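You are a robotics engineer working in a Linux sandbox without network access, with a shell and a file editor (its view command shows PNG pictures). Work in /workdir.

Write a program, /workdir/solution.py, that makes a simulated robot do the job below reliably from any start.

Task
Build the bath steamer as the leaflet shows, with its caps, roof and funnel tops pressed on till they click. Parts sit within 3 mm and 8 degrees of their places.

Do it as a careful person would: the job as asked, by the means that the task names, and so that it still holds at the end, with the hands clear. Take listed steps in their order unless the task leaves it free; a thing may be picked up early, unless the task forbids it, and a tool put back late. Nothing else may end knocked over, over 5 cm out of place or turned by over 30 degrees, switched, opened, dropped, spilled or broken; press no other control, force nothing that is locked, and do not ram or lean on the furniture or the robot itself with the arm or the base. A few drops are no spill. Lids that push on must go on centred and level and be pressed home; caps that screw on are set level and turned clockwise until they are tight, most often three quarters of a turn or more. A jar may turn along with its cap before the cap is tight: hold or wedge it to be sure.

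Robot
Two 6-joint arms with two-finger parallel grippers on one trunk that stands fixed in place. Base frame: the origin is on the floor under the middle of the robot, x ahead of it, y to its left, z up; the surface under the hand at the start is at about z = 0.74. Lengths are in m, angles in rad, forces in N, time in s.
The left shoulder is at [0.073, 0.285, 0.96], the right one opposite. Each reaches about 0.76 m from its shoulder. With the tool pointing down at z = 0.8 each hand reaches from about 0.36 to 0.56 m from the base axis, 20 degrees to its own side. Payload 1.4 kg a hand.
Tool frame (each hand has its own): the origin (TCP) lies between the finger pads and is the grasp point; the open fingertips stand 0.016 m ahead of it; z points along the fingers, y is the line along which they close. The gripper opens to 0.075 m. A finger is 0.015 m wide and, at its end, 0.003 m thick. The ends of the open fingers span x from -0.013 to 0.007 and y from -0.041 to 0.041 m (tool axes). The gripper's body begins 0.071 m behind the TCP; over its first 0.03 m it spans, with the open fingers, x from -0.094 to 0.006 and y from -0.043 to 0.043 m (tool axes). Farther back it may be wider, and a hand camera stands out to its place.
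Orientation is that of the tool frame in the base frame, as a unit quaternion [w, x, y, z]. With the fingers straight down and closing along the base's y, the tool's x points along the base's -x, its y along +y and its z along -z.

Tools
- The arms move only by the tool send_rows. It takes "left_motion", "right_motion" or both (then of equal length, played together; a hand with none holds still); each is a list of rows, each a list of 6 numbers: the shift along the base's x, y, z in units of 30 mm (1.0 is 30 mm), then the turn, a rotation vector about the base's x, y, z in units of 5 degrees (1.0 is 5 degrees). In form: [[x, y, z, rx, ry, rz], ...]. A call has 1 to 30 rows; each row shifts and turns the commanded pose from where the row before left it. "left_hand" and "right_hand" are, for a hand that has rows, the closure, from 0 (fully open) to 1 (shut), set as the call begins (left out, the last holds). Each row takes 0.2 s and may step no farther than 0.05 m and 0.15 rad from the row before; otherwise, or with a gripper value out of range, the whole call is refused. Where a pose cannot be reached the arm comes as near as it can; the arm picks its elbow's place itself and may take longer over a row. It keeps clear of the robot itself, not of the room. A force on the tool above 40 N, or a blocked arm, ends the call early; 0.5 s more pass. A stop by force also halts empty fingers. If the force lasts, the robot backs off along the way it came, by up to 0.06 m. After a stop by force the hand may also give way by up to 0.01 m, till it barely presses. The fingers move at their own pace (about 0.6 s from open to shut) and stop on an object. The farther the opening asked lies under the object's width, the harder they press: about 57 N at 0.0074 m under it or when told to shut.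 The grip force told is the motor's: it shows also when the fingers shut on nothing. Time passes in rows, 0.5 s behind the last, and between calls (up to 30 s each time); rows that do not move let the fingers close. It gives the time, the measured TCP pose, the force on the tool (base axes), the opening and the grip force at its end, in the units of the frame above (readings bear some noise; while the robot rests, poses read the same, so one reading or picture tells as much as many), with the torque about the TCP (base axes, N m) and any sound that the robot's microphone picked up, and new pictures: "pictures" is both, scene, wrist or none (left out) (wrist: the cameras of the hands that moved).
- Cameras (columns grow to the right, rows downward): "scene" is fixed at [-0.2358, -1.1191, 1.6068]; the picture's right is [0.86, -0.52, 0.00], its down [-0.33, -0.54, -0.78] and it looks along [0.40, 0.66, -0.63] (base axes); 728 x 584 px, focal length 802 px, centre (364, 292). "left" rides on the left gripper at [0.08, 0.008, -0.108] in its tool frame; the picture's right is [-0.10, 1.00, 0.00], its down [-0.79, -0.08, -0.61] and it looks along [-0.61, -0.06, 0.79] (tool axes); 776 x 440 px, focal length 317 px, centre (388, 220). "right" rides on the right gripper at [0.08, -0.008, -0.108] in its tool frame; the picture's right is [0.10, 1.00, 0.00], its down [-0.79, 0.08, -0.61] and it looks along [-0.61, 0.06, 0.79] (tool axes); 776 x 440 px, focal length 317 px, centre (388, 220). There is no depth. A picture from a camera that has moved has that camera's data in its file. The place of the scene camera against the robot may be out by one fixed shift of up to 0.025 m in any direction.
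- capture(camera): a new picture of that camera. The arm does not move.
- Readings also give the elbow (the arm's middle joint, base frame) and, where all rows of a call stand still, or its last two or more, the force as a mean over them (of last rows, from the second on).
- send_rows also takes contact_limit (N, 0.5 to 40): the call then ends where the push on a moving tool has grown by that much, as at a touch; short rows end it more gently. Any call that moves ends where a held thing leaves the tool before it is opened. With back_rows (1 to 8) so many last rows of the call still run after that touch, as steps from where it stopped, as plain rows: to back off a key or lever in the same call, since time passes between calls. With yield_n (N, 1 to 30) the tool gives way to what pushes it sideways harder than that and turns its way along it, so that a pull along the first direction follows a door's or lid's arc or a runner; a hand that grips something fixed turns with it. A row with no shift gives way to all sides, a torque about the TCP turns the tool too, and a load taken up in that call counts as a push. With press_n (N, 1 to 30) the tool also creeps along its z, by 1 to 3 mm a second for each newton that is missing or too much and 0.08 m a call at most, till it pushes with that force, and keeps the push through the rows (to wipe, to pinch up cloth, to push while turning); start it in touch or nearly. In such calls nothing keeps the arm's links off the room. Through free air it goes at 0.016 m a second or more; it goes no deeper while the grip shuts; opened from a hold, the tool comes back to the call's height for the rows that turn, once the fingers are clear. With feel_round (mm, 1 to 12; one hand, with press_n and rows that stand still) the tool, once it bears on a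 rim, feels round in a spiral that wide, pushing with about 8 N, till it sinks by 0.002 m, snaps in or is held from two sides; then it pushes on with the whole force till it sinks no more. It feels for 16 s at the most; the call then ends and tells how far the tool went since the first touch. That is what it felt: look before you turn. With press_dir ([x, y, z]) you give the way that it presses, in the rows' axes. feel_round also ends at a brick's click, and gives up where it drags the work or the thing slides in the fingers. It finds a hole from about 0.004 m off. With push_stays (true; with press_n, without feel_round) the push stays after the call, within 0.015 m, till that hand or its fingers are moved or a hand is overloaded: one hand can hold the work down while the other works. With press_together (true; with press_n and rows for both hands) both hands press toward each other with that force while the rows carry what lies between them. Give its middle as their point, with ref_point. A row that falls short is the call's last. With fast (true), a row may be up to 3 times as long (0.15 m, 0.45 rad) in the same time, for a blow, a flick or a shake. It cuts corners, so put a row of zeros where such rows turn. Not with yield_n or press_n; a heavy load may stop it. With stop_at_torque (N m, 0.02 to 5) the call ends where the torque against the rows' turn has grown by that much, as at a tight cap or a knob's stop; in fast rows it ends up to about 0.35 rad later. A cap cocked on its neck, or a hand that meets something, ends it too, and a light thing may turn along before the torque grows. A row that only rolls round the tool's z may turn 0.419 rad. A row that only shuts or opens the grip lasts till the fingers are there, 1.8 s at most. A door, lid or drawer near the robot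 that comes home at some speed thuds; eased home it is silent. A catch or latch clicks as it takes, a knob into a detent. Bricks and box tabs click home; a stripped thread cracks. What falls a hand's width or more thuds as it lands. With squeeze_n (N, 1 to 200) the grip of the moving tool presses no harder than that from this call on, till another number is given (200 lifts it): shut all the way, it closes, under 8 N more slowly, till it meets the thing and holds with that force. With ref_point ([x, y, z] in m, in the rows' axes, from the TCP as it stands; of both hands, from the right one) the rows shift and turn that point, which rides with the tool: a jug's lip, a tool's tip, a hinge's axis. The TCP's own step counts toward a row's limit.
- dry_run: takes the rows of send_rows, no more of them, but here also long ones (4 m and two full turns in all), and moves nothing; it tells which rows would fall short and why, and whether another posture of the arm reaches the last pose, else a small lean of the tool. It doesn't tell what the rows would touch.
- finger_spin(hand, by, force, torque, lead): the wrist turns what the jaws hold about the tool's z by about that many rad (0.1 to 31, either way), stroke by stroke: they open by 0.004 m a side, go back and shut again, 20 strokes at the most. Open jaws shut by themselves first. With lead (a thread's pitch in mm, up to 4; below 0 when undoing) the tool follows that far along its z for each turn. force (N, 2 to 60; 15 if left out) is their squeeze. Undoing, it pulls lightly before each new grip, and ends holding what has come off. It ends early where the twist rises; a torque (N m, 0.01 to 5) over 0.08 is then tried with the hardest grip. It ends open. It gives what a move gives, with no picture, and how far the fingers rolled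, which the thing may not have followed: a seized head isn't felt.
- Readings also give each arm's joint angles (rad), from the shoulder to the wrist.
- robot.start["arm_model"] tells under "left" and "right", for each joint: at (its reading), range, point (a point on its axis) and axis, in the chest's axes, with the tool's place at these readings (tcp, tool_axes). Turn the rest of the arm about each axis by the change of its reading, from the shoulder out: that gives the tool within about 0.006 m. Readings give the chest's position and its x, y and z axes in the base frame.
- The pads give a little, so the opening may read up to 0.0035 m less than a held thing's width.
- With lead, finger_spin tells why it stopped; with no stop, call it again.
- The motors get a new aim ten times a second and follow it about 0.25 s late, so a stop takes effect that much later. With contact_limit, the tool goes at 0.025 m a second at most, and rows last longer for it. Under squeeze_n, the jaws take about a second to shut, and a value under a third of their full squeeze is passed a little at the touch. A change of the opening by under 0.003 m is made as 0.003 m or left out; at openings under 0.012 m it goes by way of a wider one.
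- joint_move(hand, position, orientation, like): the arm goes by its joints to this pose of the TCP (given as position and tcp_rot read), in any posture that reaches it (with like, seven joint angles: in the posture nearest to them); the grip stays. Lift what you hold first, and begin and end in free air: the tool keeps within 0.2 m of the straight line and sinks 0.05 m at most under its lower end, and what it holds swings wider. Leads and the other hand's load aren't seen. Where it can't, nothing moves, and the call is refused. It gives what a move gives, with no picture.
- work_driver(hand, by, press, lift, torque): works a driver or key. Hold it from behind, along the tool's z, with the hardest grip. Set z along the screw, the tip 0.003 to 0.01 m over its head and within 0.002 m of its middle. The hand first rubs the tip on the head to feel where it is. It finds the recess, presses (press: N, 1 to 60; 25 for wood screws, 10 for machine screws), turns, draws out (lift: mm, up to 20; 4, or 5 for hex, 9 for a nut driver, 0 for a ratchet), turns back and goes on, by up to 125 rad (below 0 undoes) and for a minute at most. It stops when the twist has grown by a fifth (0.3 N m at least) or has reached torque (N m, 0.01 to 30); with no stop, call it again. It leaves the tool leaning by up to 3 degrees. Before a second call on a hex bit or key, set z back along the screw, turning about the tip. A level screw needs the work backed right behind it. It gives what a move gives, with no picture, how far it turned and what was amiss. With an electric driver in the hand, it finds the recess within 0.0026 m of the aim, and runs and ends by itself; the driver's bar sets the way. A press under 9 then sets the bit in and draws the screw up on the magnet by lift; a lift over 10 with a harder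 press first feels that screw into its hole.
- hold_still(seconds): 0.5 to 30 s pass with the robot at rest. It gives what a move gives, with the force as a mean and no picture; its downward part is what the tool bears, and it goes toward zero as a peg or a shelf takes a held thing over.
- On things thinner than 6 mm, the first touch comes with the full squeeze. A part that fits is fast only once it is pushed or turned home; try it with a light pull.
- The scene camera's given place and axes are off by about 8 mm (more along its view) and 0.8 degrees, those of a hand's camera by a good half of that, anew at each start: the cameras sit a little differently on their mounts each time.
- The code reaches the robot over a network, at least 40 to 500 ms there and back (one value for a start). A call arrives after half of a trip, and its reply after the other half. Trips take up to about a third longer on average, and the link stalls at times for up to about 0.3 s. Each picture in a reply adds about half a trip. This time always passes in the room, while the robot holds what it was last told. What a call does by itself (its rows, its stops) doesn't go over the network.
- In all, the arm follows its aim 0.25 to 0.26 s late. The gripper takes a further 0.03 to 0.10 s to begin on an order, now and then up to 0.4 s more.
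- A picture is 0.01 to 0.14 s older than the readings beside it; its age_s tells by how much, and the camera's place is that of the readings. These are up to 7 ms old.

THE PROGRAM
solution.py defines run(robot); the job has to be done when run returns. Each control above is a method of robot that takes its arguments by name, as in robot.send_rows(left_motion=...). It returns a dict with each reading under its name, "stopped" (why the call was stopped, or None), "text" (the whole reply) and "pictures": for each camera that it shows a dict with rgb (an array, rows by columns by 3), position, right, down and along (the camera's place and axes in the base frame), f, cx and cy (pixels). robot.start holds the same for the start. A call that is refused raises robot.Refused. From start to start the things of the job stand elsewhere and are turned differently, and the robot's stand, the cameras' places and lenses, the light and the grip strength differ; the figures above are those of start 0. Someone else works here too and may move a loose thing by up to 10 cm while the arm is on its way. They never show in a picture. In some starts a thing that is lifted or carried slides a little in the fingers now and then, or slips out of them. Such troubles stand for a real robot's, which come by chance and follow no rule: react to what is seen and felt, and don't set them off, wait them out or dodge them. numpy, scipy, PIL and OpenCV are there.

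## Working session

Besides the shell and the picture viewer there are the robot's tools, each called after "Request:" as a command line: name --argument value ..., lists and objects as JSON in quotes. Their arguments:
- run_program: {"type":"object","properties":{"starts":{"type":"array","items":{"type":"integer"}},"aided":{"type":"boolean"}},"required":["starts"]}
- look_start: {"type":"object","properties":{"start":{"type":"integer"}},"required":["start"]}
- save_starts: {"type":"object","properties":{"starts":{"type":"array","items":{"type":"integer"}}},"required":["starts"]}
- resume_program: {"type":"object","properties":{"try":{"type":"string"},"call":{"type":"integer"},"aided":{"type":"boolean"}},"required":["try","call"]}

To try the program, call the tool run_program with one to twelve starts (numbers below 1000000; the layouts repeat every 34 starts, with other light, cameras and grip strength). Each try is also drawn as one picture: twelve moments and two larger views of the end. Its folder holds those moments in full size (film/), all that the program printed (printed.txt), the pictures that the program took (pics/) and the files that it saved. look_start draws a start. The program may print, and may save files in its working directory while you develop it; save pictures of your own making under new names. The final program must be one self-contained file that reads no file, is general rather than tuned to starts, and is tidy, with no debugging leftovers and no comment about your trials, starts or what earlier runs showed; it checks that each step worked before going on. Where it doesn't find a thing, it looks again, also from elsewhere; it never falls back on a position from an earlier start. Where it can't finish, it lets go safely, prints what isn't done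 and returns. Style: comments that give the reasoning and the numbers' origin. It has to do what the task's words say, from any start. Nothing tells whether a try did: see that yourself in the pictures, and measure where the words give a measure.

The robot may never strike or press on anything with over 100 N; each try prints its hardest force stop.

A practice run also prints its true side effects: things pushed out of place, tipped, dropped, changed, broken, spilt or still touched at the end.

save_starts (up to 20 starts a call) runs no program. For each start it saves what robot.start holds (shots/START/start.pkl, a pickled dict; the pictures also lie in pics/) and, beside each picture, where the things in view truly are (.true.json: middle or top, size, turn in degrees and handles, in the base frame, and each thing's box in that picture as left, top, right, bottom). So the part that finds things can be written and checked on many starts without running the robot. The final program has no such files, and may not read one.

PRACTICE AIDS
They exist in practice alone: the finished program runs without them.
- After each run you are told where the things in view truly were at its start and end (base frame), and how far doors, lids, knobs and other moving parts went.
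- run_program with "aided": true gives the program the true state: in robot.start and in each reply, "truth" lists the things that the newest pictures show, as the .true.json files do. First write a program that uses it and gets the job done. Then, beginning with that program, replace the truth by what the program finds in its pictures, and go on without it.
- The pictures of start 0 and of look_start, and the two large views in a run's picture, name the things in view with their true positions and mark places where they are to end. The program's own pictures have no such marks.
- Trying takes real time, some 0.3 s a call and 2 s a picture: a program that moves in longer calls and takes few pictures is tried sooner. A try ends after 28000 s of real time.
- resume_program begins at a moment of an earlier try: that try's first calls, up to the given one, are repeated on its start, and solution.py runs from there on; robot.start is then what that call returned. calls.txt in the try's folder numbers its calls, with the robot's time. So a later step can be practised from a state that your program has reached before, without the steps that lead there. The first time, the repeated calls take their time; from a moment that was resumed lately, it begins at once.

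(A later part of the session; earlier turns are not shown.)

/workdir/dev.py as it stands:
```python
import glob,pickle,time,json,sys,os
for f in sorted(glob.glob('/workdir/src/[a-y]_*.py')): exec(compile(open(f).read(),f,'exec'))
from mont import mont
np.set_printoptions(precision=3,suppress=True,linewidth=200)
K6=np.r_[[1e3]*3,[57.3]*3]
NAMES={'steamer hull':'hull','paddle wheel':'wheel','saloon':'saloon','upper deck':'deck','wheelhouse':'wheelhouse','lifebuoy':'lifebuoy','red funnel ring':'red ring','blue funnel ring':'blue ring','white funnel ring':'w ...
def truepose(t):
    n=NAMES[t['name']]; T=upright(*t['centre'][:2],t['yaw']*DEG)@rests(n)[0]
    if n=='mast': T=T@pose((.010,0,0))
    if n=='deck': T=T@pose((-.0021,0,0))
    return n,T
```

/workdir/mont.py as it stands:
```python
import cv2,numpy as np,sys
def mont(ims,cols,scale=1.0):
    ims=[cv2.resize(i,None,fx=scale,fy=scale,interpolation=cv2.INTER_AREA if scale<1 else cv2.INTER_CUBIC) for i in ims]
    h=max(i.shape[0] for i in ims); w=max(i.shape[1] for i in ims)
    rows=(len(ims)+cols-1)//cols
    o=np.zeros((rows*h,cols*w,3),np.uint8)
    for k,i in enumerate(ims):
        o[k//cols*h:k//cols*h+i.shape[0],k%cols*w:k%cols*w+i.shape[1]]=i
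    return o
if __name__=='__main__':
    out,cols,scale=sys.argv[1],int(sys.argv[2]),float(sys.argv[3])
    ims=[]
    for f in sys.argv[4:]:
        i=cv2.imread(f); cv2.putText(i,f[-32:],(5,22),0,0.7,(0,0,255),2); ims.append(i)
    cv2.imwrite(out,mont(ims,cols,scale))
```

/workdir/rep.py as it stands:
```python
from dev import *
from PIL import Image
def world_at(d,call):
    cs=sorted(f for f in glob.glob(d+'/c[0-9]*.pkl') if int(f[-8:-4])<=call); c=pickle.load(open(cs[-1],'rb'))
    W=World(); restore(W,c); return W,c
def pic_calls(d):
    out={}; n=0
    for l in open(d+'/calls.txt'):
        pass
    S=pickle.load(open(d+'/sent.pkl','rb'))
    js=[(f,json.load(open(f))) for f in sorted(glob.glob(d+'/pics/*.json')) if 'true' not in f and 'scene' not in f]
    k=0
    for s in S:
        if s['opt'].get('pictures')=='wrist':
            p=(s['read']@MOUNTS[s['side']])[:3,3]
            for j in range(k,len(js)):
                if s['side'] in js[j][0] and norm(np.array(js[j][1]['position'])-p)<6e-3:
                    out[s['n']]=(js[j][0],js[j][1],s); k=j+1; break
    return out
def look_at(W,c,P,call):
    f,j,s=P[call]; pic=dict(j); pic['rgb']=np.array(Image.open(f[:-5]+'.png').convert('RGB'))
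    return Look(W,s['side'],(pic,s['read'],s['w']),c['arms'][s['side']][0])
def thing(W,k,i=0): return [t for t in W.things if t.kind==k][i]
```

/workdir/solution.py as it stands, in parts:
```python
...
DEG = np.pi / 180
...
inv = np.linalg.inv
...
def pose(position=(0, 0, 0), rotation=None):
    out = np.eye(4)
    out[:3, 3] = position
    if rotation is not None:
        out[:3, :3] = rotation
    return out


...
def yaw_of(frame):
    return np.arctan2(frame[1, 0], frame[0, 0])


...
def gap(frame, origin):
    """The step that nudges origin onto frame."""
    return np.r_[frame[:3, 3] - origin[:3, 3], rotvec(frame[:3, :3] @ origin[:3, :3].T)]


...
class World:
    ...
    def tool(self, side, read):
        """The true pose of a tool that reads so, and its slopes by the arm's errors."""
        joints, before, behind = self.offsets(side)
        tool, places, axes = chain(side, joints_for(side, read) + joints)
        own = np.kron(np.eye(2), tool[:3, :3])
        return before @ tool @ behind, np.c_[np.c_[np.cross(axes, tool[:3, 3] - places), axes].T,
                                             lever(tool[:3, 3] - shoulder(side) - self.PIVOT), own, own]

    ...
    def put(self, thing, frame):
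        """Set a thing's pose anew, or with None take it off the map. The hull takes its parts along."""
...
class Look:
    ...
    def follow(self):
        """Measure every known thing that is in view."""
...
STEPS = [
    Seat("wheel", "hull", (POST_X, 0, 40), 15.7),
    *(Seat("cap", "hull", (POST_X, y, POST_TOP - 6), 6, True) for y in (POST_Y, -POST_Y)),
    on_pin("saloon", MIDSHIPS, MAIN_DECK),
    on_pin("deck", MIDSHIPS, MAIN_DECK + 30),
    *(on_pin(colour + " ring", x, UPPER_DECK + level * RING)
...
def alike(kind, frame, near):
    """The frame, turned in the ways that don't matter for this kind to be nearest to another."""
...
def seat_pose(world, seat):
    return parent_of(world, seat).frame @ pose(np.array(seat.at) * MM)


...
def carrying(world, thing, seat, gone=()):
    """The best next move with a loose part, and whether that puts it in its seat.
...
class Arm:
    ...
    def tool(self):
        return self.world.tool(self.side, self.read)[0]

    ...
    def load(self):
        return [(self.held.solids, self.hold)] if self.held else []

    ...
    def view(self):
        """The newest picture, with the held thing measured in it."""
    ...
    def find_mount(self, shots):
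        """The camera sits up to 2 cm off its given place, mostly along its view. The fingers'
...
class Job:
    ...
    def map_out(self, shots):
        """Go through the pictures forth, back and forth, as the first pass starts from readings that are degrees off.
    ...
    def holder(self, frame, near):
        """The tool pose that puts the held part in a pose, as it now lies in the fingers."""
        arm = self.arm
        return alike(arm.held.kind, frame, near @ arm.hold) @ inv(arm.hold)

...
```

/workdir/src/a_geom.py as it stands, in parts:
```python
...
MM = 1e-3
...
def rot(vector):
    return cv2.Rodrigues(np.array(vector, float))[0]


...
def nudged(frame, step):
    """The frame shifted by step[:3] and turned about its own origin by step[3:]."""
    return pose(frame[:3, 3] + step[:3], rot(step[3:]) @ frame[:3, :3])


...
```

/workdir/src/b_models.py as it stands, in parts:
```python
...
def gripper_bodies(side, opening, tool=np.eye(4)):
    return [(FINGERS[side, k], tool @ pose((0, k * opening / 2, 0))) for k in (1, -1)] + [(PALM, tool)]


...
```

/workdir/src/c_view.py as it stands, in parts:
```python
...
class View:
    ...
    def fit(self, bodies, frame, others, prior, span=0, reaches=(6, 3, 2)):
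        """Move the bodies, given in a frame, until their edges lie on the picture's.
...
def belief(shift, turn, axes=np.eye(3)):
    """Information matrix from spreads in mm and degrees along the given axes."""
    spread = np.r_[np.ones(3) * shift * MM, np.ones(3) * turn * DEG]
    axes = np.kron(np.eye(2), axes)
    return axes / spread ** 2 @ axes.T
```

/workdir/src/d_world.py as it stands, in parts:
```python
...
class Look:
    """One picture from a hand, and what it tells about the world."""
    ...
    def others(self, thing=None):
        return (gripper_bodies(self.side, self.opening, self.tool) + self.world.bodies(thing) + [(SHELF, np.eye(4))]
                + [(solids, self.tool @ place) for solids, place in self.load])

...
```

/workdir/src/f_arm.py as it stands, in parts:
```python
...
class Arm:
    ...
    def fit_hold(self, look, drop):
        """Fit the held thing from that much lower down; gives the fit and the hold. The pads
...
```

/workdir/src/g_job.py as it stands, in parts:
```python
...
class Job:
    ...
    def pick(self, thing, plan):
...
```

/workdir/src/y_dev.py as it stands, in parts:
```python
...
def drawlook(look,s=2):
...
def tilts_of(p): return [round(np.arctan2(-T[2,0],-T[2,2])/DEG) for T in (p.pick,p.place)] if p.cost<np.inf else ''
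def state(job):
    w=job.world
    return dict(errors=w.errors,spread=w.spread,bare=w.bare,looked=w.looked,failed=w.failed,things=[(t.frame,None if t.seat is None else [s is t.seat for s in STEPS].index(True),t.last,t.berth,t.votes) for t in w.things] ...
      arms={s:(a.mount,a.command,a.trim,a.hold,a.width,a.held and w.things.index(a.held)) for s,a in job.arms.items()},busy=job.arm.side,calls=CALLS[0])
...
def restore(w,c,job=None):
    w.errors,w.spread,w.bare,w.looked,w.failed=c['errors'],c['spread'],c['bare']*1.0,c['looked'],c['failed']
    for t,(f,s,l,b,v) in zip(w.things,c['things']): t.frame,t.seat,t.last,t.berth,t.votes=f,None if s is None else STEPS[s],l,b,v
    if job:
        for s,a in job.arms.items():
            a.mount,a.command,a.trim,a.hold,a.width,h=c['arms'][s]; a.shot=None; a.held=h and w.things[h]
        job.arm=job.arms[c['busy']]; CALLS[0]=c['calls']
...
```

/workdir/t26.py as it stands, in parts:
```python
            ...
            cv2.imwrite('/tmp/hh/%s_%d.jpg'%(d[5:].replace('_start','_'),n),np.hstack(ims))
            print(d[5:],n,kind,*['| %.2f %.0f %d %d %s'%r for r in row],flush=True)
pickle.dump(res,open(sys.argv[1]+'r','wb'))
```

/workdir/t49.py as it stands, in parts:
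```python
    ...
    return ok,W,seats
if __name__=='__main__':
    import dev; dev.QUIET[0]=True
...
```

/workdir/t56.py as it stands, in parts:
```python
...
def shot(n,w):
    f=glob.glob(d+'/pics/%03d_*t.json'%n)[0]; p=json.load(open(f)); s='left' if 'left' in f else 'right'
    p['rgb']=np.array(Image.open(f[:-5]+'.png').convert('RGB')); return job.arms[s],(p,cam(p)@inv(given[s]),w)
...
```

```bash
cd /workdir && cat src/e_plan.py | sed -n 1,330p
```

```text
# ---------------------------------------------------------------- the leaflet's steps

# parent: what the part sits on; at: where, in mm; entry: how far above that it
# is just clear of its pin or socket; click: whether it is a push fit.
Seat = collections.namedtuple("Seat", "kind parent at entry click", defaults=(False,))
MIDSHIPS, UPPER_DECK, RING = sum(PINS) / 2, MAIN_DECK + 30 + 9, 16      # saloon, deck and ring stack 30, 9 and 16 mm


def on_pin(kind, x, z, click=False):
    return Seat(kind, "hull", (x, 0, z), PIN_TOP - z, click)


# In the leaflet's order, with the rings' colours aft and fore as it shows them. Places follow from the shapes.
STEPS = [
    Seat("wheel", "hull", (POST_X, 0, 40), 15.7),
    *(Seat("cap", "hull", (POST_X, y, POST_TOP - 6), 6, True) for y in (POST_Y, -POST_Y)),
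    on_pin("saloon", MIDSHIPS, MAIN_DECK),
    on_pin("deck", MIDSHIPS, MAIN_DECK + 30),
    *(on_pin(colour + " ring", x, UPPER_DECK + level * RING)
      for level, colours in enumerate((("red", "blue"), ("white", "white"), ("blue", "red")))
      for colour, x in zip(colours, PINS)),
    *(on_pin("funnel top", x, UPPER_DECK + 3 * RING, True) for x in PINS),
    Seat("wheelhouse", "deck", (FORE_STUD[0], 0, 8.6), FORE_STUD[2] - 8.6),
    Seat("roof", "wheelhouse", (0, 0, 27.7), 6.6, True),
    Seat("mast", "hull", (*SOCKETS[0], MAIN_DECK), SOCKET_TOP - MAIN_DECK),
    Seat("lifebuoy", "deck", (AFT_STUD[0], 0, 8.6), AFT_STUD[2] - 8.6),
    Seat("sailor", "hull", (*SOCKETS[1], MAIN_DECK), SOCKET_TOP - MAIN_DECK),
    Seat("captain", "hull", (*SOCKETS[2], MAIN_DECK), SOCKET_TOP - MAIN_DECK)]


# ---------------------------------------------------------------- ways to hold things

# frame: the tool's, in the part's; pressed: whether the fingertips only bear on the part.
Grip = collections.namedtuple("Grip", "frame width cost pressed", defaults=(False,))
HEEL = np.array([4.8, 0.0, 15.6]) * MM      # the fingertips' corner that is lowest when they tilt forward
# Tilts of the hand away from the robot: the farther out it reaches, the more the wrist's range demands.
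TILTS = np.array([0, 8, 15, 22, 28, 34, 40, 45, 50, 54, 58, 63, -8, -16, -26, -36, -42]) * DEG
# Round parts: diameter, height of the fingertips over the foot, and how unwelcome
# that hold is. The tips stay 2 mm over the table and 3 mm over a socket's rim.
WAISTS = {"roof": [(41.8, 2, 0)], "wheelhouse": [(36, 8, 0), (36, 16, 0.5)], "lifebuoy": [(31.4, 1.5, 0)],
          "funnel top": [(28.8, 6, 0)], "cap": [(22.6, 2, 0), (22.6, 4.5, 1)],
          "mast": [(19.6, 13, 0), (19.6, 17, 0.3), (6.4, 35, 1)],
          **{kind: [(19.4, 12, 0), (19.4, 17, 0.5), (18.8, 33, 2)] for kind in ("sailor", "captain")},
          **{colour + " ring": [(24.6, 3, 0), (24.6, 8, 1)] for colour in ("red", "blue", "white")}}


def pinch(point, heading, tilt):
    """The tool with its lowest corner at a point's height and the upright line
    through that point well within the pads, whose tips are 11 mm wide."""
    tool = hand_pose(point, heading, tilt)
    back = 5.5 * MM * np.clip(1 - tilt / (60 * DEG), 0, 1) * np.array([np.cos(heading), np.sin(heading), 0])
    return shifted(tool, UP * 11 * MM * max(-np.sin(tilt), 0) - back - tool[:3, :3] @ HEEL)


def turns(count, axis=UP):
    return np.array([pose(rotation=rot(np.multiply(axis, 2 * np.pi * k / count))) for k in range(count)])


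@functools.lru_cache(None)
def grips(kind):
    if kind == "wheel":     # by its side discs with the tips 2 mm clear of the hub, or else across the paddles
        return [Grip(hand_pose((-0.7 * MM, 0, 22 * MM), 0, 0), 44.2 * MM, 0)] + [
            Grip(pinch((0, -8 * MM * np.sin(tilt), -14 * MM), np.pi / 2, tilt), 51.6 * MM, 1.5) for tilt in TILTS]
    if kind in ("saloon", "deck"):      # the saloon high up, or the pins would meet the palm
        width, height = (52, 17) if kind == "saloon" else (57.8, 2)
        return [Grip(pinch(np.array([x, 0, height]) * MM, heading, tilt), width * MM, (x / 45) ** 2)
                for x in (0, -25, 25, -50, 50, -70, 70) for tilt in TILTS
                for heading in ((0,) if kind == "saloon" else (0, np.pi))]
    every = [Grip(pinch(UP * height * MM, heading, tilt), width * MM, cost) for width, height, cost in WAISTS[kind]
             for tilt in TILTS for heading in np.arange(0, 360 if kind == "mast" else 1, 15) * DEG]
    return [grip for grip in every if way_out(kind, grip.frame, grip.width) is not None]


def from_above(frame, height, turns, width):
    """Grips on a fallen part, that high up its axis and turned from its direction by so many degrees."""
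    point, heading = apply(frame, UP * height) - UP * 4 * MM, np.arctan2(frame[1, 2], frame[0, 2])
    return [Grip(inv(frame) @ pinch(point, heading + turn * DEG, tilt), width, 0) for turn in turns for tilt in TILTS]


def holds_on(thing):
    """The grips on a loose part. A round one that has fallen over can also be taken
    as it lies, by its waist or end to end, so as to be turned."""
    kind, frame = thing.kind, thing.frame
    if kind not in WAISTS or frame[2, 2] > 0.9:
        return grips(kind)
    (width, height, _), length = WAISTS[kind][0], cloud(kind)[:, 2].max()
    more = from_above(frame, (height + 4) * MM, (0, 180), width * MM)
    if kind != "mast":
        more += from_above(frame, length / 2, (90, -90), length)
    return grips(kind) + [grip for grip in more
                          if grip.frame[2, 2] > -0.4 or way_out(kind, grip.frame, grip.width) is not None]


def way_out(kind, tool, width):
    """The step along the slot that opened fingers need, while they rise from a grip, to get past
    the mast's pennant; None if no step will do. All is in the part's frame."""
    if kind != "mast":
        return np.zeros(3)
    aloft = cloud(kind)[cloud(kind)[:, 2] > 70 * MM]
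    heights = np.arange(0, 0.09, 6 * MM)[:, None, None]
    for step in np.outer((0, -0.025, 0.025), np.cross(tool[:3, 1], UP)):
        swept = (aloft - UP * heights - step * np.minimum(heights / HOVER, 1)).reshape(-1, 3)
        stages = ((width, aloft), (width + LOOSE, swept), (width + WIDE, swept))
        if all(distance(hand_bodies(side, opening, tool), points) > min(opening / 2 - 3.5 * MM, 4 * MM)
               for side in SIDES for opening, points in stages):
            return step
    return None


@functools.lru_cache(None)
def likenesses(kind):
    """The turns that leave a part looking the same."""
    if kind == "wheel":
        return (turns(2)[:, None] @ turns(60, (0, 1, 0))).reshape(-1, 4, 4)
    return turns(36 if kind in ROUND else 2 if kind == "saloon" else 1)


def alike(kind, frame, near):
    """The frame, turned in the ways that don't matter for this kind to be nearest to another."""
    def spun(start, axis):
        twist = Rotation.from_matrix((inv(start) @ near)[:3, :3]).as_quat()
        return start @ pose(rotation=rot(np.eye(3)[axis] * 2 * np.arctan2(twist[axis], twist[3])))

    if kind in ROUND:
        return spun(frame, 2)
    frames = [spun(f, 1) for f in frame @ turns(2)] if kind == "wheel" else frame @ likenesses(kind)
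    return min(frames, key=lambda f: norm(gap(f, near)[3:]))


@functools.lru_cache(None)
def cloud(kind):
    """Points 3 to 4 mm apart on a part's edges and upper faces."""
    solids = [solid for solid in SHAPES[kind] if not solid.hollow]
    points = [np.linspace(*ends, 4) for solid in solids for ends in solid.edges]
    for solid in solids:
        low, high = solid.corners.min(0), solid.corners.max(0)
        top = box(*(np.arange(low[i], high[i], 4 * MM) for i in (0, 1)), [high[2]])
        points.append(top[(top @ solid.planes[:, :3].T + solid.planes[:, 3]).max(1) < 1e-5])
    points = np.concatenate(points)
    return points[np.unique((points / (2 * MM)).round(), axis=0, return_index=True)[1]]


@functools.lru_cache(None)
def hindrance(kind):
    """The points of a part that a hand must miss. It comes from above, so it can't get
    under the pennant; and the mast, which is easily pushed awry, gets 3 mm more."""
    if kind != "mast":
        return cloud(kind)
    return np.r_[cloud(kind), box(range(-36, 7, 3), (-3, 3), range(10, 101, 5)) * MM,
                 lathe([(6.2, z) for z in range(30, 101, 5)], sides=8) * MM]


def distance(bodies, points, far=0.03):
    """How near the bodies come to the points; below 0 if they overlap."""
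    for solids, frame in bodies:
        local = apply(inv(frame), points)
        for solid in solids:
            near = local[np.einsum("ij,ij->i", *2 * [local - solid.centre]) < (solid.radius + max(far, 0)) ** 2]
            far = (near @ solid.planes[:, :3].T + solid.planes[:, 3]).max(1).min(initial=far)
    return far


# ---------------------------------------------------------------- planning

def polar(side, swing, radius, twist=0.0, tilt=0.0, z=0.97):
    """A tool pose by its bearing and distance from the shoulder; angles in degrees."""
    x, y = shoulder(side)[:2] + radius * np.array([np.cos(swing * DEG), np.sin(swing * DEG)])
    return hand_pose((x, y, z), (swing + twist) * DEG, tilt * DEG)


# An idle arm waits drawn in; the left one can't swing out, as a wall is there.
PARKED = {"left": polar("left", 0, 0.15), "right": polar("right", -60, 0.19)}
# Costs weigh a move's risk: about 1 for an easy one, 1 more for 30 degrees of tilt or for
# passing something at 4 mm, and 1.5 for setting the part down on the way.
Plan = collections.namedtuple("Plan", "cost side grip pick place")
NO_PLAN = Plan(np.inf, *[None] * 4)
WIDE, LOOSE = 14 * MM, 5 * MM       # how much wider than a part the fingers take it, and let it go
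HOVER = 45 * MM                     # how far the hand comes straight down and goes straight up


class Room:
    """What a hand has to keep clear of; things in 'gone' are left out."""

    def __init__(self, world, gone=()):
        self.world = world
        clouds = {thing: apply(thing.frame, hindrance(thing.kind)) for thing in world.known()}
        self.points = np.concatenate([np.zeros((0, 3))] + [clouds[thing] for thing in clouds if thing not in gone])
        table = world.tabletop(clouds.values())
        # Where no table was seen, there is the wall on the left and, ahead, the
        # leaflet, which leans back by 23 degrees and is 0.28 m high.
        x, y = CELLS[:, :2].T.reshape(2, *GRID)
        beyond = (table == 0) & (x > 0.53)
        self.heights = TABLE_Z + np.minimum(CELL * np.cumsum(beyond, 0) / np.tan(23 * DEG), 0.29) * beyond
        self.heights[y > y[table > 0].max(initial=0.42)] = 2.0
        table[cell_of(self.points)] = 0
        for thing in world.things:      # one that has gone astray may be anywhere within 10 cm
            if thing.frame is None and thing.last is not None:
                points, away = apply(thing.last, cloud(thing.kind)), np.ones(GRID, np.uint8)
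                away[cell_of(points)] = 0
                near = CELL * cv2.distanceTransform(away, cv2.DIST_L2, 5) < 0.11
                self.heights[near] = self.heights[near].clip(TABLE_Z + np.ptp(points[:, 2]) + 0.04)
                table[near] = 0
        self.free = CELL * cv2.distanceTransform(table, cv2.DIST_L2, 5)     # to the nearest thing or edge

    def clearance(self, side, tool, opening, load=()):
        """How far the hand and its load are from other things; -1 if they meet the room or the robot."""
        read, places, axes = chain(side, self.world.joints(side, tool))
        # The fifth joint's motor juts out ahead of the wrist.
        motor = apply(tool @ inv(read), places[4] + 0.07 * SIDES[side] * axes[4]) + box(*[(-0.03, 0.03)] * 3)
        bodies = hand_bodies(side, min(opening, 0.075), tool)
        corners = np.concatenate([apply(frame, s.corners) for solids, frame in bodies for s in solids] + [motor])
        floor = self.heights[cell_of(corners)] + np.where(norm(corners - tool[:3, 3], axis=1) > 0.05, 2 * MM, -3 * MM)
        # The robot keeps the hands out of a box round its shelf, going by its readings.
        x, y, z = apply(read @ inv(tool), corners).T
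        idle = PARKED["left" if side == "right" else "right"] @ pose((-0.03, 0, 0))
        by_idle = (abs(apply(inv(idle), corners)[:, :2]) < (0.14, 0.08)).all(1) & (z > idle[2, 3] - 0.04)
        by_shelf = np.max([x - 0.168, abs(y) - 0.47, z - 0.862], 0).min()
        if by_shelf < 0 or ((corners[:, 2] < floor) | by_idle).any():
            return -1.0
        bodies += [(solids, tool @ place) for solids, place in load]
        near = self.points[(abs(self.points - tool[:3, 3]) < 0.2).all(1)]
        return distance(bodies, near, min(MM + 0.4 * by_shelf, 0.03))

    def strains(self, side, tools, rise, pressing=False):
        """The cost of each tool pose to the arm, there and that much higher. It is
        infinite out of reach, and where fingers that are to grip don't close level."""
        higher = tools.copy()
        higher[..., 2, 3] += rise
        room = self.world.leeway(side, np.array([tools, higher])).min(0)
        tilt = np.arctan2(-tools[..., 2, 0], -tools[..., 2, 2]) / DEG
        # The more the hand tilts, the flatter its camera looks and the less it tells of depth.
        cost = 5 * (0.3 - room).clip(0) + ((tilt - 5) / 30) ** 2
        # And if the camera is over the robot's shelf, that hides what the fingers go for.
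        sight = (tools @ np.r_[0.75 * MOUNTS[side][:3, 3], 1])[..., 0]
        cost += 1.5 * ((0.195 - sight) / 0.02).clip(0, 1) * (abs(tools[..., 1, 3]) < 0.47)
        level = abs(tools[..., 2, 1]) < 0.12
        return np.where((room > 0.01) & (level | pressing) & (abs(tilt) < 66), cost, np.inf)

    def spare(self, kind, frame):
        """How much bare table there would be round a part."""
        return self.free[cell_of(apply(frame, cloud(kind)[::1 + len(cloud(kind)) // 300]))].min()

    def spots(self, kind, rest):
        """Poses in which a part can be set down with room round it."""
        level = kind in ROUND and abs(rest[2, 2]) > 0.9
        places = box(np.arange(0.26, 0.62, 0.05), np.arange(-0.65, 0.36, 0.05), [0])[:, :2]
        places = sorted(places, key=lambda p: -min(self.free[cell_of(p)], 0.1) + 0.05 * abs(p[0] - 0.4))
        frames = [upright(*place, yaw) @ rest for place in places
                  for yaw in np.arange(0, 1 if level else 180 if kind in ("saloon", "wheel") else 360, 30) * DEG]
        return [frame for frame in frames if self.spare(kind, frame) > 0.025]


def crowding(clear):
    """The cost of a hand's coming that near to other things."""
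    return (max(8 * MM - clear, 0) / (4 * MM)) ** 2 if clear > 0.5 * MM else np.inf


class Stances:
    """The tool poses that hold a part in one pose, by arm, grip and likeness.
    Nearness to other things is slow to find, so it is added to a pose's cost
    only when that pose is the cheapest so far."""

    def __init__(self, room, kind, frame, holds, extra=WIDE, rise=0.0, sides=tuple(SIDES)):
        self.room, self.holds, self.extra, self.frame = room, holds, extra, frame
        self.tools = (frame @ likenesses(kind))[None] @ np.array([grip.frame for grip in holds])[:, None]
        pressing = np.array([grip.pressed for grip in holds])[:, None]
        self.costs = np.array([room.strains(side, self.tools, max(rise, HOVER), pressing) for side in SIDES])
        self.costs += np.array([grip.cost for grip in holds])[:, None] / 2
        self.costs[[side not in sides for side in SIDES]] = np.inf
        for side, tool in room.world.failed:
            again = (norm(self.tools[..., :3, 3] - tool[:3, 3], axis=-1) < 0.03) & (
                norm(self.tools[..., :3, :3] - tool[:3, :3], axis=(-2, -1)) < 0.4)
            self.costs[list(SIDES).index(side)] += 3 * again
        self.least, self.checked = self.costs.min(2), set()

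    def best(self, key):
        return self.tools[key[1], self.costs[key].argmin()]

    def sure(self, key):
        """Whether the cheapest pose for this arm and grip has its full cost; if not, it gets it."""
        index = (*key, self.costs[key].argmin())
        if index in self.checked:
            return True
        self.checked.add(index)
        clear = self.room.clearance(list(SIDES)[key[0]], self.best(key), self.holds[key[1]].width + self.extra)
        self.costs[index] += crowding(clear)
        self.least[key] = self.costs[key].min()
        return False


def cheapest(first, middles, last=None):
    """The best way to carry a part from first to one of the middles, counting
    the way on from there to last. Without first, it only takes hold of the middle."""
    if not middles:
        return NO_PLAN
    least = np.array([middle.least for middle in middles])
    while True:
        legs = [least + end.least for end in (first, last) if end] or [least]
        totals = sum(leg.min((1, 2)) for leg in legs)
        n = totals.argmin()
        if totals[n] == np.inf:
            return NO_PLAN
        keys = [np.unravel_index(leg[n].argmin(), leg.shape[1:]) for leg in legs]
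        if (all(end.sure(key) for end, key in zip((first, last), keys) if end)
                and all(middles[n].sure(key) for key in keys)):
            side, grip = keys[0]
            return Plan(totals[n], list(SIDES)[side], middles[n].holds[grip],
                        (first or middles[n]).best(keys[0]), middles[n].best(keys[0]))
        least[n] = middles[n].least


def parent_of(world, seat):
    return world.things[KIT.index(seat.parent)]


def seat_pose(world, seat):
    return parent_of(world, seat).frame @ pose(np.array(seat.at) * MM)


def seat_stances(room, seat, holds=None):
    frame = seat_pose(room.world, seat)
    return Stances(room, seat.kind, frame, holds or grips(seat.kind), LOOSE, (seat.entry + 12) * MM)


def berth_of(seat):
    """A seat's pose in the hull's frame."""
    below = [berth_of(other) for other in STEPS if other.kind == seat.parent]
    return (below[0] if below else np.eye(4)) @ pose(np.array(seat.at) * MM)
```

```bash
cd /workdir && cp solution.py final_v2.py && cat > t57.py <<'E'
from rep import *
import dev
d='runs/042_start325'; st=pickle.load(open('shots/325/start.pkl','rb'))
class R: start=st; Refused=ValueError
dev.QUIET[0]=True
job=Job(R); W=job.world
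def cam(p): return pose(p['position'],Rotation.from_matrix(np.c_[p['right'],p['down'],p['along']]).as_matrix())
given={s:inv(a.read)@cam(a.shot[0]) for s,a in job.arms.items()}
def shot(n,w):
    f=glob.glob(d+'/pics/%03d_*t.json'%n)[0]; p=json.load(open(f)); s='left' if 'left' in f else 'right'
    p['rgb']=np.array(Image.open(f[:-5]+'.png').convert('RGB')); return job.arms[s],(p,cam(p)@inv(given[s]),w)
if not os.path.exists('/tmp/w325.pkl'):
    shots=[]
    for n in (1,2):
        a,s=shot(n,.030); a.find_mount([a.shot,s]); shots+=[(a,a.shot),(a,s)]
    job.map_out(shots+[shot(n,.0749) for n in (4,6,7,9,10,12,13,15,16,18,21,22,24,25,27,28,30)])
    job.arm=job.arms['left']; pickle.dump(state(job),open('/tmp/w325.pkl','wb'))
restore(W,pickle.load(open('/tmp/w325.pkl','rb')),job)
if __name__=='__main__':
  dev.QUIET[0]=False; wh=thing(W,'wheel'); a=job.arm
  for s,x in job.arms.items(): print(s,gap(x.mount,given[s])*K6)
  plan,_=carrying(W,wh,STEPS[0]); print('plan',plan.cost,tilts_of(plan))
  from mont import mont
  ims=[]
  for n,w in ((31,.0582),(33,.0582),(43,.0425),(44,.0425),(60,.0425),(61,.0425),(71,.0425),(75,.0485),(76,.0366),(78,.0366),(86,.021),(87,.021)):
    a,s=shot(n,w)
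    if n==43:
        a.held,a.hold,a.width,a.opening=wh,inv(plan.grip.frame),w,w; W.put(wh,None)
    if n==75:
        fr=job.holder(seat_pose(W,STEPS[0]),plan.place)@a.hold
        wh.seat,a.held=STEPS[0],None; wh.berth=inv(W.hull.frame)@fr; W.put(wh,fr)
    a.shot=s; a.read=s[1]; L=a.view(); L.follow(); ims.append(drawlook(L,3)[600:1300,700:1600])
    print(n,[(k,round(f.share,2),round(x,2)) for k,f,x,_ in L.notes],'\n   hull',W.hull.frame[:3,3]*1e3,'%.1f'%(yaw_of(W.hull.frame)/DEG))
    f=a.tool@a.hold if a.held else wh.frame
    if n>40: print('   wheel in seat',gap(*(lambda g:(alike('wheel',g,pose()),pose()))(inv(seat_pose(W,STEPS[0]))@f))*K6)
  cv2.imwrite('/tmp/a.jpg',mont(ims[2:8],2))
E
time python3 t57.py
```

```text
left [-1.793  7.711 -5.622 -0.022  0.149 -0.484]
right [-2.824  0.031 -0.847  0.337  0.15  -0.02 ]
plan 5.314003152803763 [57, 18]Traceback (most recent call last):
  File "/workdir/t57.py", line 33, in <module>
    print(n,[(k,round(f.share,2),round(x,2)) for k,f,x,_ in L.notes],'\n   hull',W.hull.frame[:3,3]*1e3,'%.1f'%(yaw_of(W.hull.frame)/DEG))
                                                            ^^^^^^^
AttributeError: 'Look' object has no attribute 'notes'

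real	0m33.132s
user	0m36.356s
sys	0m1.982s
```

View /tmp/a.jpg

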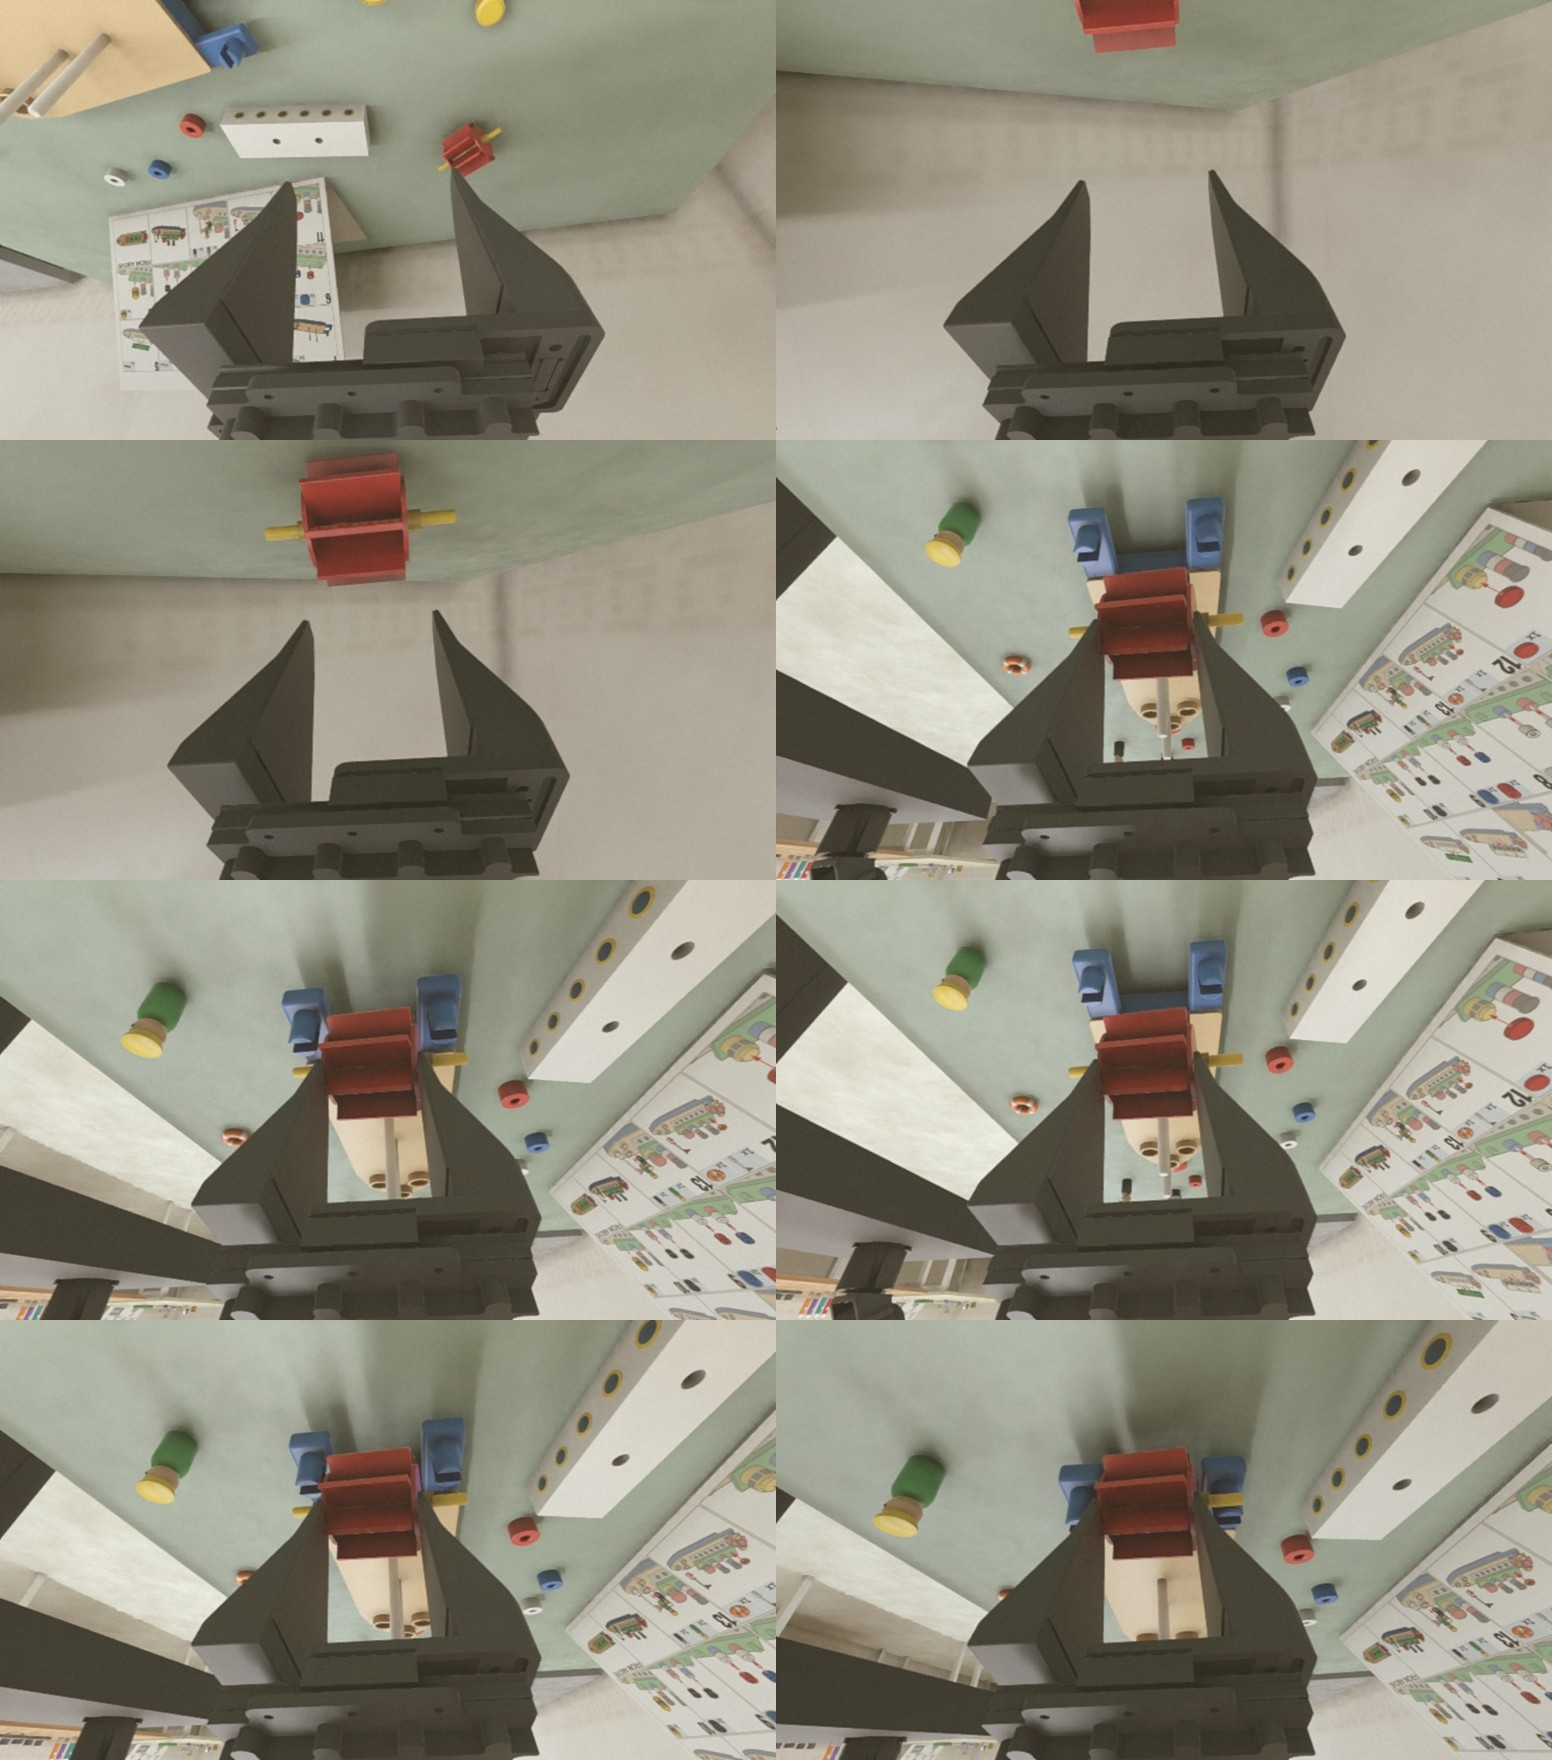

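```bash
cd /workdir && sed -i "s/in L.notes\]/in getattr(L,'notes',[])]/; s/^if __name__=='__main__':/if __name__=='__main__':\n  np.set_printoptions(precision=1,suppress=True)/" t57.py && python3 t57.py
```

```text
left [-1.8  7.7 -5.6 -0.   0.1 -0.5]
right [-2.8  0.  -0.8  0.3  0.2 -0. ]
plan 5.314003152803763 [57, 18]
31 [] 
   hull [ 509.  -109.9  740.1] -89.5
33 [('wheel', np.float64(0.78), np.float64(1.0))] 
   hull [ 508.9 -109.8  740.1] -89.5
  hold 0.61 [-6.9  1.1  2.   0.1  7.8 -0.5] 
43 [('wheel', np.float64(0.61), 1), ('hull', np.float64(0.69), np.float64(0.74)), ('saloon', np.float64(0.83), np.float64(0.98)), ('sailor', np.float64(0.83), np.float64(1.0)), ('lifebuoy', np.float64(0.61), np.float64(1.0)), ('red ring', np.float64(0.88), np.float64(1.0)), ('blue ring', np.float64(0.95), np.float64(1.0)), ('white ring', np.float64(0.74), np.float64(0.67))] 
   hull [ 508.7 -109.9  740.1] -89.5
   wheel in seat [ 1.9  2.1 71.6 -0.1  0.   1.3]
  hold 0.57 [ 0.1  0.3 -0.1 -0.1  0.1 -0.2] 
44 [('wheel', np.float64(0.57), 1), ('hull', np.float64(0.62), np.float64(0.57)), ('saloon', np.float64(0.81), np.float64(0.98)), ('sailor', np.float64(0.83), np.float64(1.0)), ('lifebuoy', np.float64(0.59), np.float64(0.75)), ('red ring', np.float64(0.9), np.float64(1.0)), ('blue ring', np.float64(0.94), np.float64(1.0)), ('white ring', np.float64(0.74), np.float64(0.6))] 
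   hull [ 508.9 -109.7  740.1] -89.5
   wheel in seat [ 2.2  1.4 28.4 -0.   0.   0.3]
  hold 0.64 [-0.1 -0.   0.1 -0.2 -0.1 -0. ] 
shifted hull [-5.4 -1.9  1.2 -0.1 -0.  -2.4]
60 [('wheel', np.float64(0.64), 1), ('hull', np.float64(0.7), np.float64(0.73)), ('saloon', np.float64(0.84), np.float64(0.9)), ('sailor', np.float64(0.84), np.float64(1.0)), ('lifebuoy', np.float64(0.59), np.float64(1.0)), ('red ring', np.float64(0.88), np.float64(1.0)), ('blue ring', np.float64(0.95), np.float64(1.0)), ('white ring', np.float64(0.56), np.float64(1.0))] 
   hull [ 503.1 -111.   740.1] -91.8
   wheel in seat [-1.   0.6 73.2  0.1  0.   2.4]
  hold 0.58 [ 0.1 -0.  -0.1 -0.2  0.3 -0. ] 
61 [('wheel', np.float64(0.58), 1), ('hull', np.float64(0.61), np.float64(0.58)), ('saloon', np.float64(0.82), np.float64(0.98)), ('sailor', np.float64(0.86), np.float64(1.0)), ('lifebuoy', np.float64(0.63), np.float64(0.4)), ('red ring', np.float64(0.89), np.float64(1.0)), ('blue ring', np.float64(0.94), np.float64(1.0)), ('white ring', np.float64(0.63), np.float64(0.94))] 
   hull [ 503.1 -111.1  740.2] -91.8
   wheel in seat [-0.5 -0.9 29.1  0.   0.   0.2]
  hold 0.54 [-0.  -0.1 -0.1 -0.1 -0.4 -0.2] 
shifted hull [-3.9 -8.1 -0.2 -0.1  0.1 -3.5]
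71 [('wheel', np.float64(0.54), 1), ('hull', np.float64(0.56), np.float64(0.47)), ('saloon', np.float64(0.76), np.float64(0.98)), ('sailor', np.float64(0.82), np.float64(1.0)), ('red ring', np.float64(0.87), np.float64(1.0)), ('blue ring', np.float64(0.94), np.float64(1.0))] 
   hull [ 500.8 -118.   740.2] -95.1
   wheel in seat [-5.2 -0.6  5.1  0.8  0.   3.8]
shifted wheel [-2.3  3.2  1.9  5.7 -0.7  3.7]
75 [('hull', np.float64(0.55), np.float64(0.65)), ('saloon', np.float64(0.81), np.float64(0.98)), ('wheel', np.float64(0.51), np.float64(0.84)), ('sailor', np.float64(0.86), np.float64(1.0)), ('red ring', np.float64(0.89), np.float64(1.0)), ('blue ring', np.float64(0.92), np.float64(1.0)), ('white ring', np.float64(0.63), np.float64(0.56))] 
   hull [ 500.9 -116.7  740.2] -94.6
   wheel in seat [-2.1 -1.8  0.9  0.2 -0.   3.1]
76 [('hull', np.float64(0.56), np.float64(0.68)), ('saloon', np.float64(0.72), np.float64(0.62)), ('wheel', np.float64(0.52), np.float64(0.88)), ('wheelhouse', np.float64(0.84), np.float64(1.0)), ('sailor', np.float64(0.87), np.float64(0.48)), ('lifebuoy', np.float64(0.63), np.float64(1.0)), ('cap', np.float64(0.87), np.float64(1.0)), ('cap', np.float64(0.88), np.float64(1.0))] 
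   hull [ 500.9 -116.6  740.3] -94.7
   wheel in seat [-2.2 -1.3  2.2  0.3 -0.   3. ]
78 [('hull', np.float64(0.68), np.float64(0.44)), ('saloon', np.float64(0.4), np.float64(0.39)), ('wheel', np.float64(0.44), np.float64(0.68)), ('wheelhouse', np.float64(0.74), np.float64(1.0)), ('cap', np.float64(0.84), np.float64(1.0)), ('cap', np.float64(0.84), np.float64(1.0))] 
   hull [ 500.9 -116.6  740.3] -94.7
   wheel in seat [-2.2 -1.3  2.3  0.3 -0.   3. ]
shifted wheel [ 1.5  2.4  1.1 -1.6 -0.3  3.9]
86 [('hull', np.float64(0.73), np.float64(0.39)), ('saloon', np.float64(0.76), np.float64(0.94)), ('wheel', np.float64(0.63), np.float64(0.4)), ('mast', np.float64(0.59), np.float64(0.64)), ('red ring', np.float64(0.86), np.float64(1.0)), ('blue ring', np.float64(0.97), np.float64(1.0)), ('white ring', np.float64(0.74), np.float64(1.0))] 
   hull [ 500.9 -116.6  740.3] -94.6
   wheel in seat [-3.4 -0.8  2.9  0.7 -0.   5.7]
87 [('hull', np.float64(0.68), np.float64(0.33)), ('saloon', np.float64(0.6), np.float64(0.78)), ('wheel', np.float64(0.65), np.float64(0.78)), ('red ring', np.float64(0.89), np.float64(1.0)), ('blue ring', np.float64(0.95), np.float64(1.0)), ('white ring', np.float64(0.71), np.float64(1.0))] 
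   hull [ 501.  -116.6  740.2] -94.6
   wheel in seat [-4.5 -0.5  4.   2.7 -0.   7.2]
```

View /tmp/a.jpg

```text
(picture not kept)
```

```bash
cd /workdir && cat > t58.py <<'E'
from t57 import *
np.set_printoptions(precision=1,suppress=True)
wh=thing(W,'wheel'); a=job.arm
plan,_=carrying(W,wh,STEPS[0])
for n in (31,33):
    a,s=shot(n,.0582); a.shot=s; a.view().follow()
part=alike('wheel',wh.frame,plan.pick@inv(plan.grip.frame)); print('phase',gap(inv(part)@wh.frame,pose())*K6)
true=inv(plan.grip.frame)@inv(part)@wh.frame
a,s=shot(43,.0425); a.held,a.width,a.opening=wh,.0425,.0425; W.put(wh,None)
L=Look(W,'left',s,a.mount)
for name,h in [('true',true)]+[(k,inv(plan.grip.frame)@pose(rotation=rot((0,k*DEG,0)))) for k in range(-25,25,5)]:
    a.hold=h; f,hh=a.fit_hold(L,0); print(name,'%.2f %.0f'%(f.share,f.support),hh[:3,3]*1e3,gap(hh,h)*K6)
E
python3 t58.py; for f in runs/03[4-8]*/log.txt; do echo -n "$(basename $(dirname $f)) "; awk '/^wheel (left|right)/{on=1; t=$(NF-1) $NF} /^cap /{if(on){exit}} on&&/hold/{h=h" "$2} on&&/JAM/{j++} on&&/shifted hull/{s=s" "$0} END{print t,h,"jam",j+0,s}' $f; done | cut -c1-170
```

```text
phase [ 0.  -0.  -0.   0.  55.5  0. ]
true 0.61 25 [-6.8  0.7 24.9] [-6.1  0.7  2.9  0.  -2.8 -0.5]
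-25 0.62 30 [-6.7  1.4 24.7] [ -6.    1.4   2.7   0.1 -12.2  -0.4]
-20 0.60 21 [-6.9  0.7 25.6] [ -6.2   0.7   3.6  -0.  -12.5  -0.4]
-15 0.61 12 [-7.7  0.4 26.7] [ -7.    0.4   4.7  -0.1 -17.3  -0.3]
-10 0.51 -10 [-7.5 -0.  26.6] [-6.8 -0.   4.6 -0.   5.6 -0.3]
-5 0.58 -7 [-7.   0.1 25. ] [-6.3  0.1  3.  -0.1  7.5 -0.4]
0 0.61 29 [-6.7  1.2 24.7] [-6.   1.2  2.7  0.1  7.8 -0.5]
5 0.62 31 [-6.7  1.3 24.7] [-6.   1.3  2.7  0.1  2.8 -0.4]
10 0.63 31 [-6.6  1.4 24.6] [-5.9  1.4  2.6  0.  -2.2 -0.4]
15 0.62 32 [-6.7  1.3 24.7] [-6.   1.3  2.7  0.1 -7.2 -0.4]
20 0.63 32 [-6.6  1.4 24.6] [ -5.9   1.4   2.6   0.  -12.2  -0.4]
034_start202 [19,6]  0.65 0.67 0.67 jam 0 
034_start203 [12,48]  0.74 0.70 0.59 jam 0 
034_start204 [6,6]  0.69 0.70 0.57 jam 0 
034_start205 [-24,6]  0.57 0.53 0.51 jam 0 
034_start206 [6,6]  0.78 0.85 0.74 jam 0 
034_start207 [25,18]  0.86 0.82 0.69 jam 0 
034_start208 [6,6]  0.79 0.79 0.64 jam 0 
034_start212 [6,12]  0.72 0.71 0.58 jam 0 
034_start96 [12,12]  0.70 0.73 0.59 jam 0 
034_start97 [6,48]  0.75 0.74 0.69 0.55 jam 0 
034_start98 [13,6]  0.69 0.73 0.62 jam 0 
034_start99 [31,6]  0.79 0.74 0.60 jam 0 
035_start203   jam 0 
036_start203   jam 0 
037_start203 [12,48]  0.75 0.69 0.60 jam 0 
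037_start208 [6,6]  0.79 0.78 0.64 jam 0 
037_start213 [6,6]  0.85 0.81 0.63 jam 0 
037_start214 [3,6]  0.77 0.81 0.80 0.63 jam 0 
037_start215 [6,6]  0.78 0.74 0.62 jam 0 
037_start216 [6,12]  0.74 0.77 0.60 jam 0 
037_start217 [5,6]  0.74 0.68 0.57 jam 0 
037_start218 [6,6]  0.77 0.72 0.61 jam 0 
037_start219 [10,18]  0.75 0.74 0.63 jam 0 
037_start220 [31,6]  0.76 0.80 0.67 jam 0 
037_start221 [7,6]  0.78 0.75 0.64 jam 0 
037_start92 [7,30]  0.77 0.69 0.58 jam 0 
038_start220   jam 0 
```

```bash
cd /workdir && cat >> t58.py <<'E'
print('free')
from mont import mont
res=[]; rng=np.random.default_rng(0)
for k in range(60):
    h=nudged(true,np.r_[rng.uniform(-10,4)*MM,0,rng.uniform(-4,10)*MM,0,rng.uniform(-23,23)*DEG,0])
    f=L.view.fit([(wh.solids,pose())],L.tool@h,L.others(),belief(10,10),0,(10,6,4,3,2)); res.append((f.support,f,L.view.last))
res.sort(key=lambda r:-r[0])
for s_,f,l in res[:8]: print('%.2f %.0f'%(f.share,s_),(inv(L.tool)@f.frame)[:3,3]*1e3,gap(inv(L.tool)@f.frame,true)*K6)
L.notes=[('wheel',res[0][1],1,res[0][2])]
g=L.view.fit(gripper_bodies('left',.0425),L.tool,[],belief(.01,.01),0,(3,)); L.notes.append(('g',g,1,L.view.last))
cv2.imwrite('/tmp/a.jpg',drawlook(L,4)[500:1500,800:2400])
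E
python3 t58.py | tail -9
```

```text
free
0.74 48 [-6.9  1.5 25.6] [ -6.2   1.5   3.6  -7.1 -42.1  -1.6]
0.76 44 [-6.9  1.5 25.6] [ -6.2   1.5   3.6  -7.  -42.9  -1.5]
0.75 43 [-6.9  1.5 25.6] [ -6.2   1.5   3.6  -6.9 -42.9  -1.5]
0.75 43 [-7.   1.5 25.6] [ -6.3   1.5   3.6  -7.  -42.9  -1.5]
0.75 43 [-7.   1.5 25.6] [ -6.3   1.5   3.6  -7.  -42.9  -1.5]
0.75 43 [-7.   1.5 25.6] [-6.3  1.5  3.6 -5.8  2.  -4.1]
0.74 43 [-7.   1.5 25.6] [-6.3  1.5  3.6 -5.8  2.  -4.1]
0.74 43 [-7.   1.5 25.6] [-6.3  1.5  3.6 -5.9  2.  -4.1]
```

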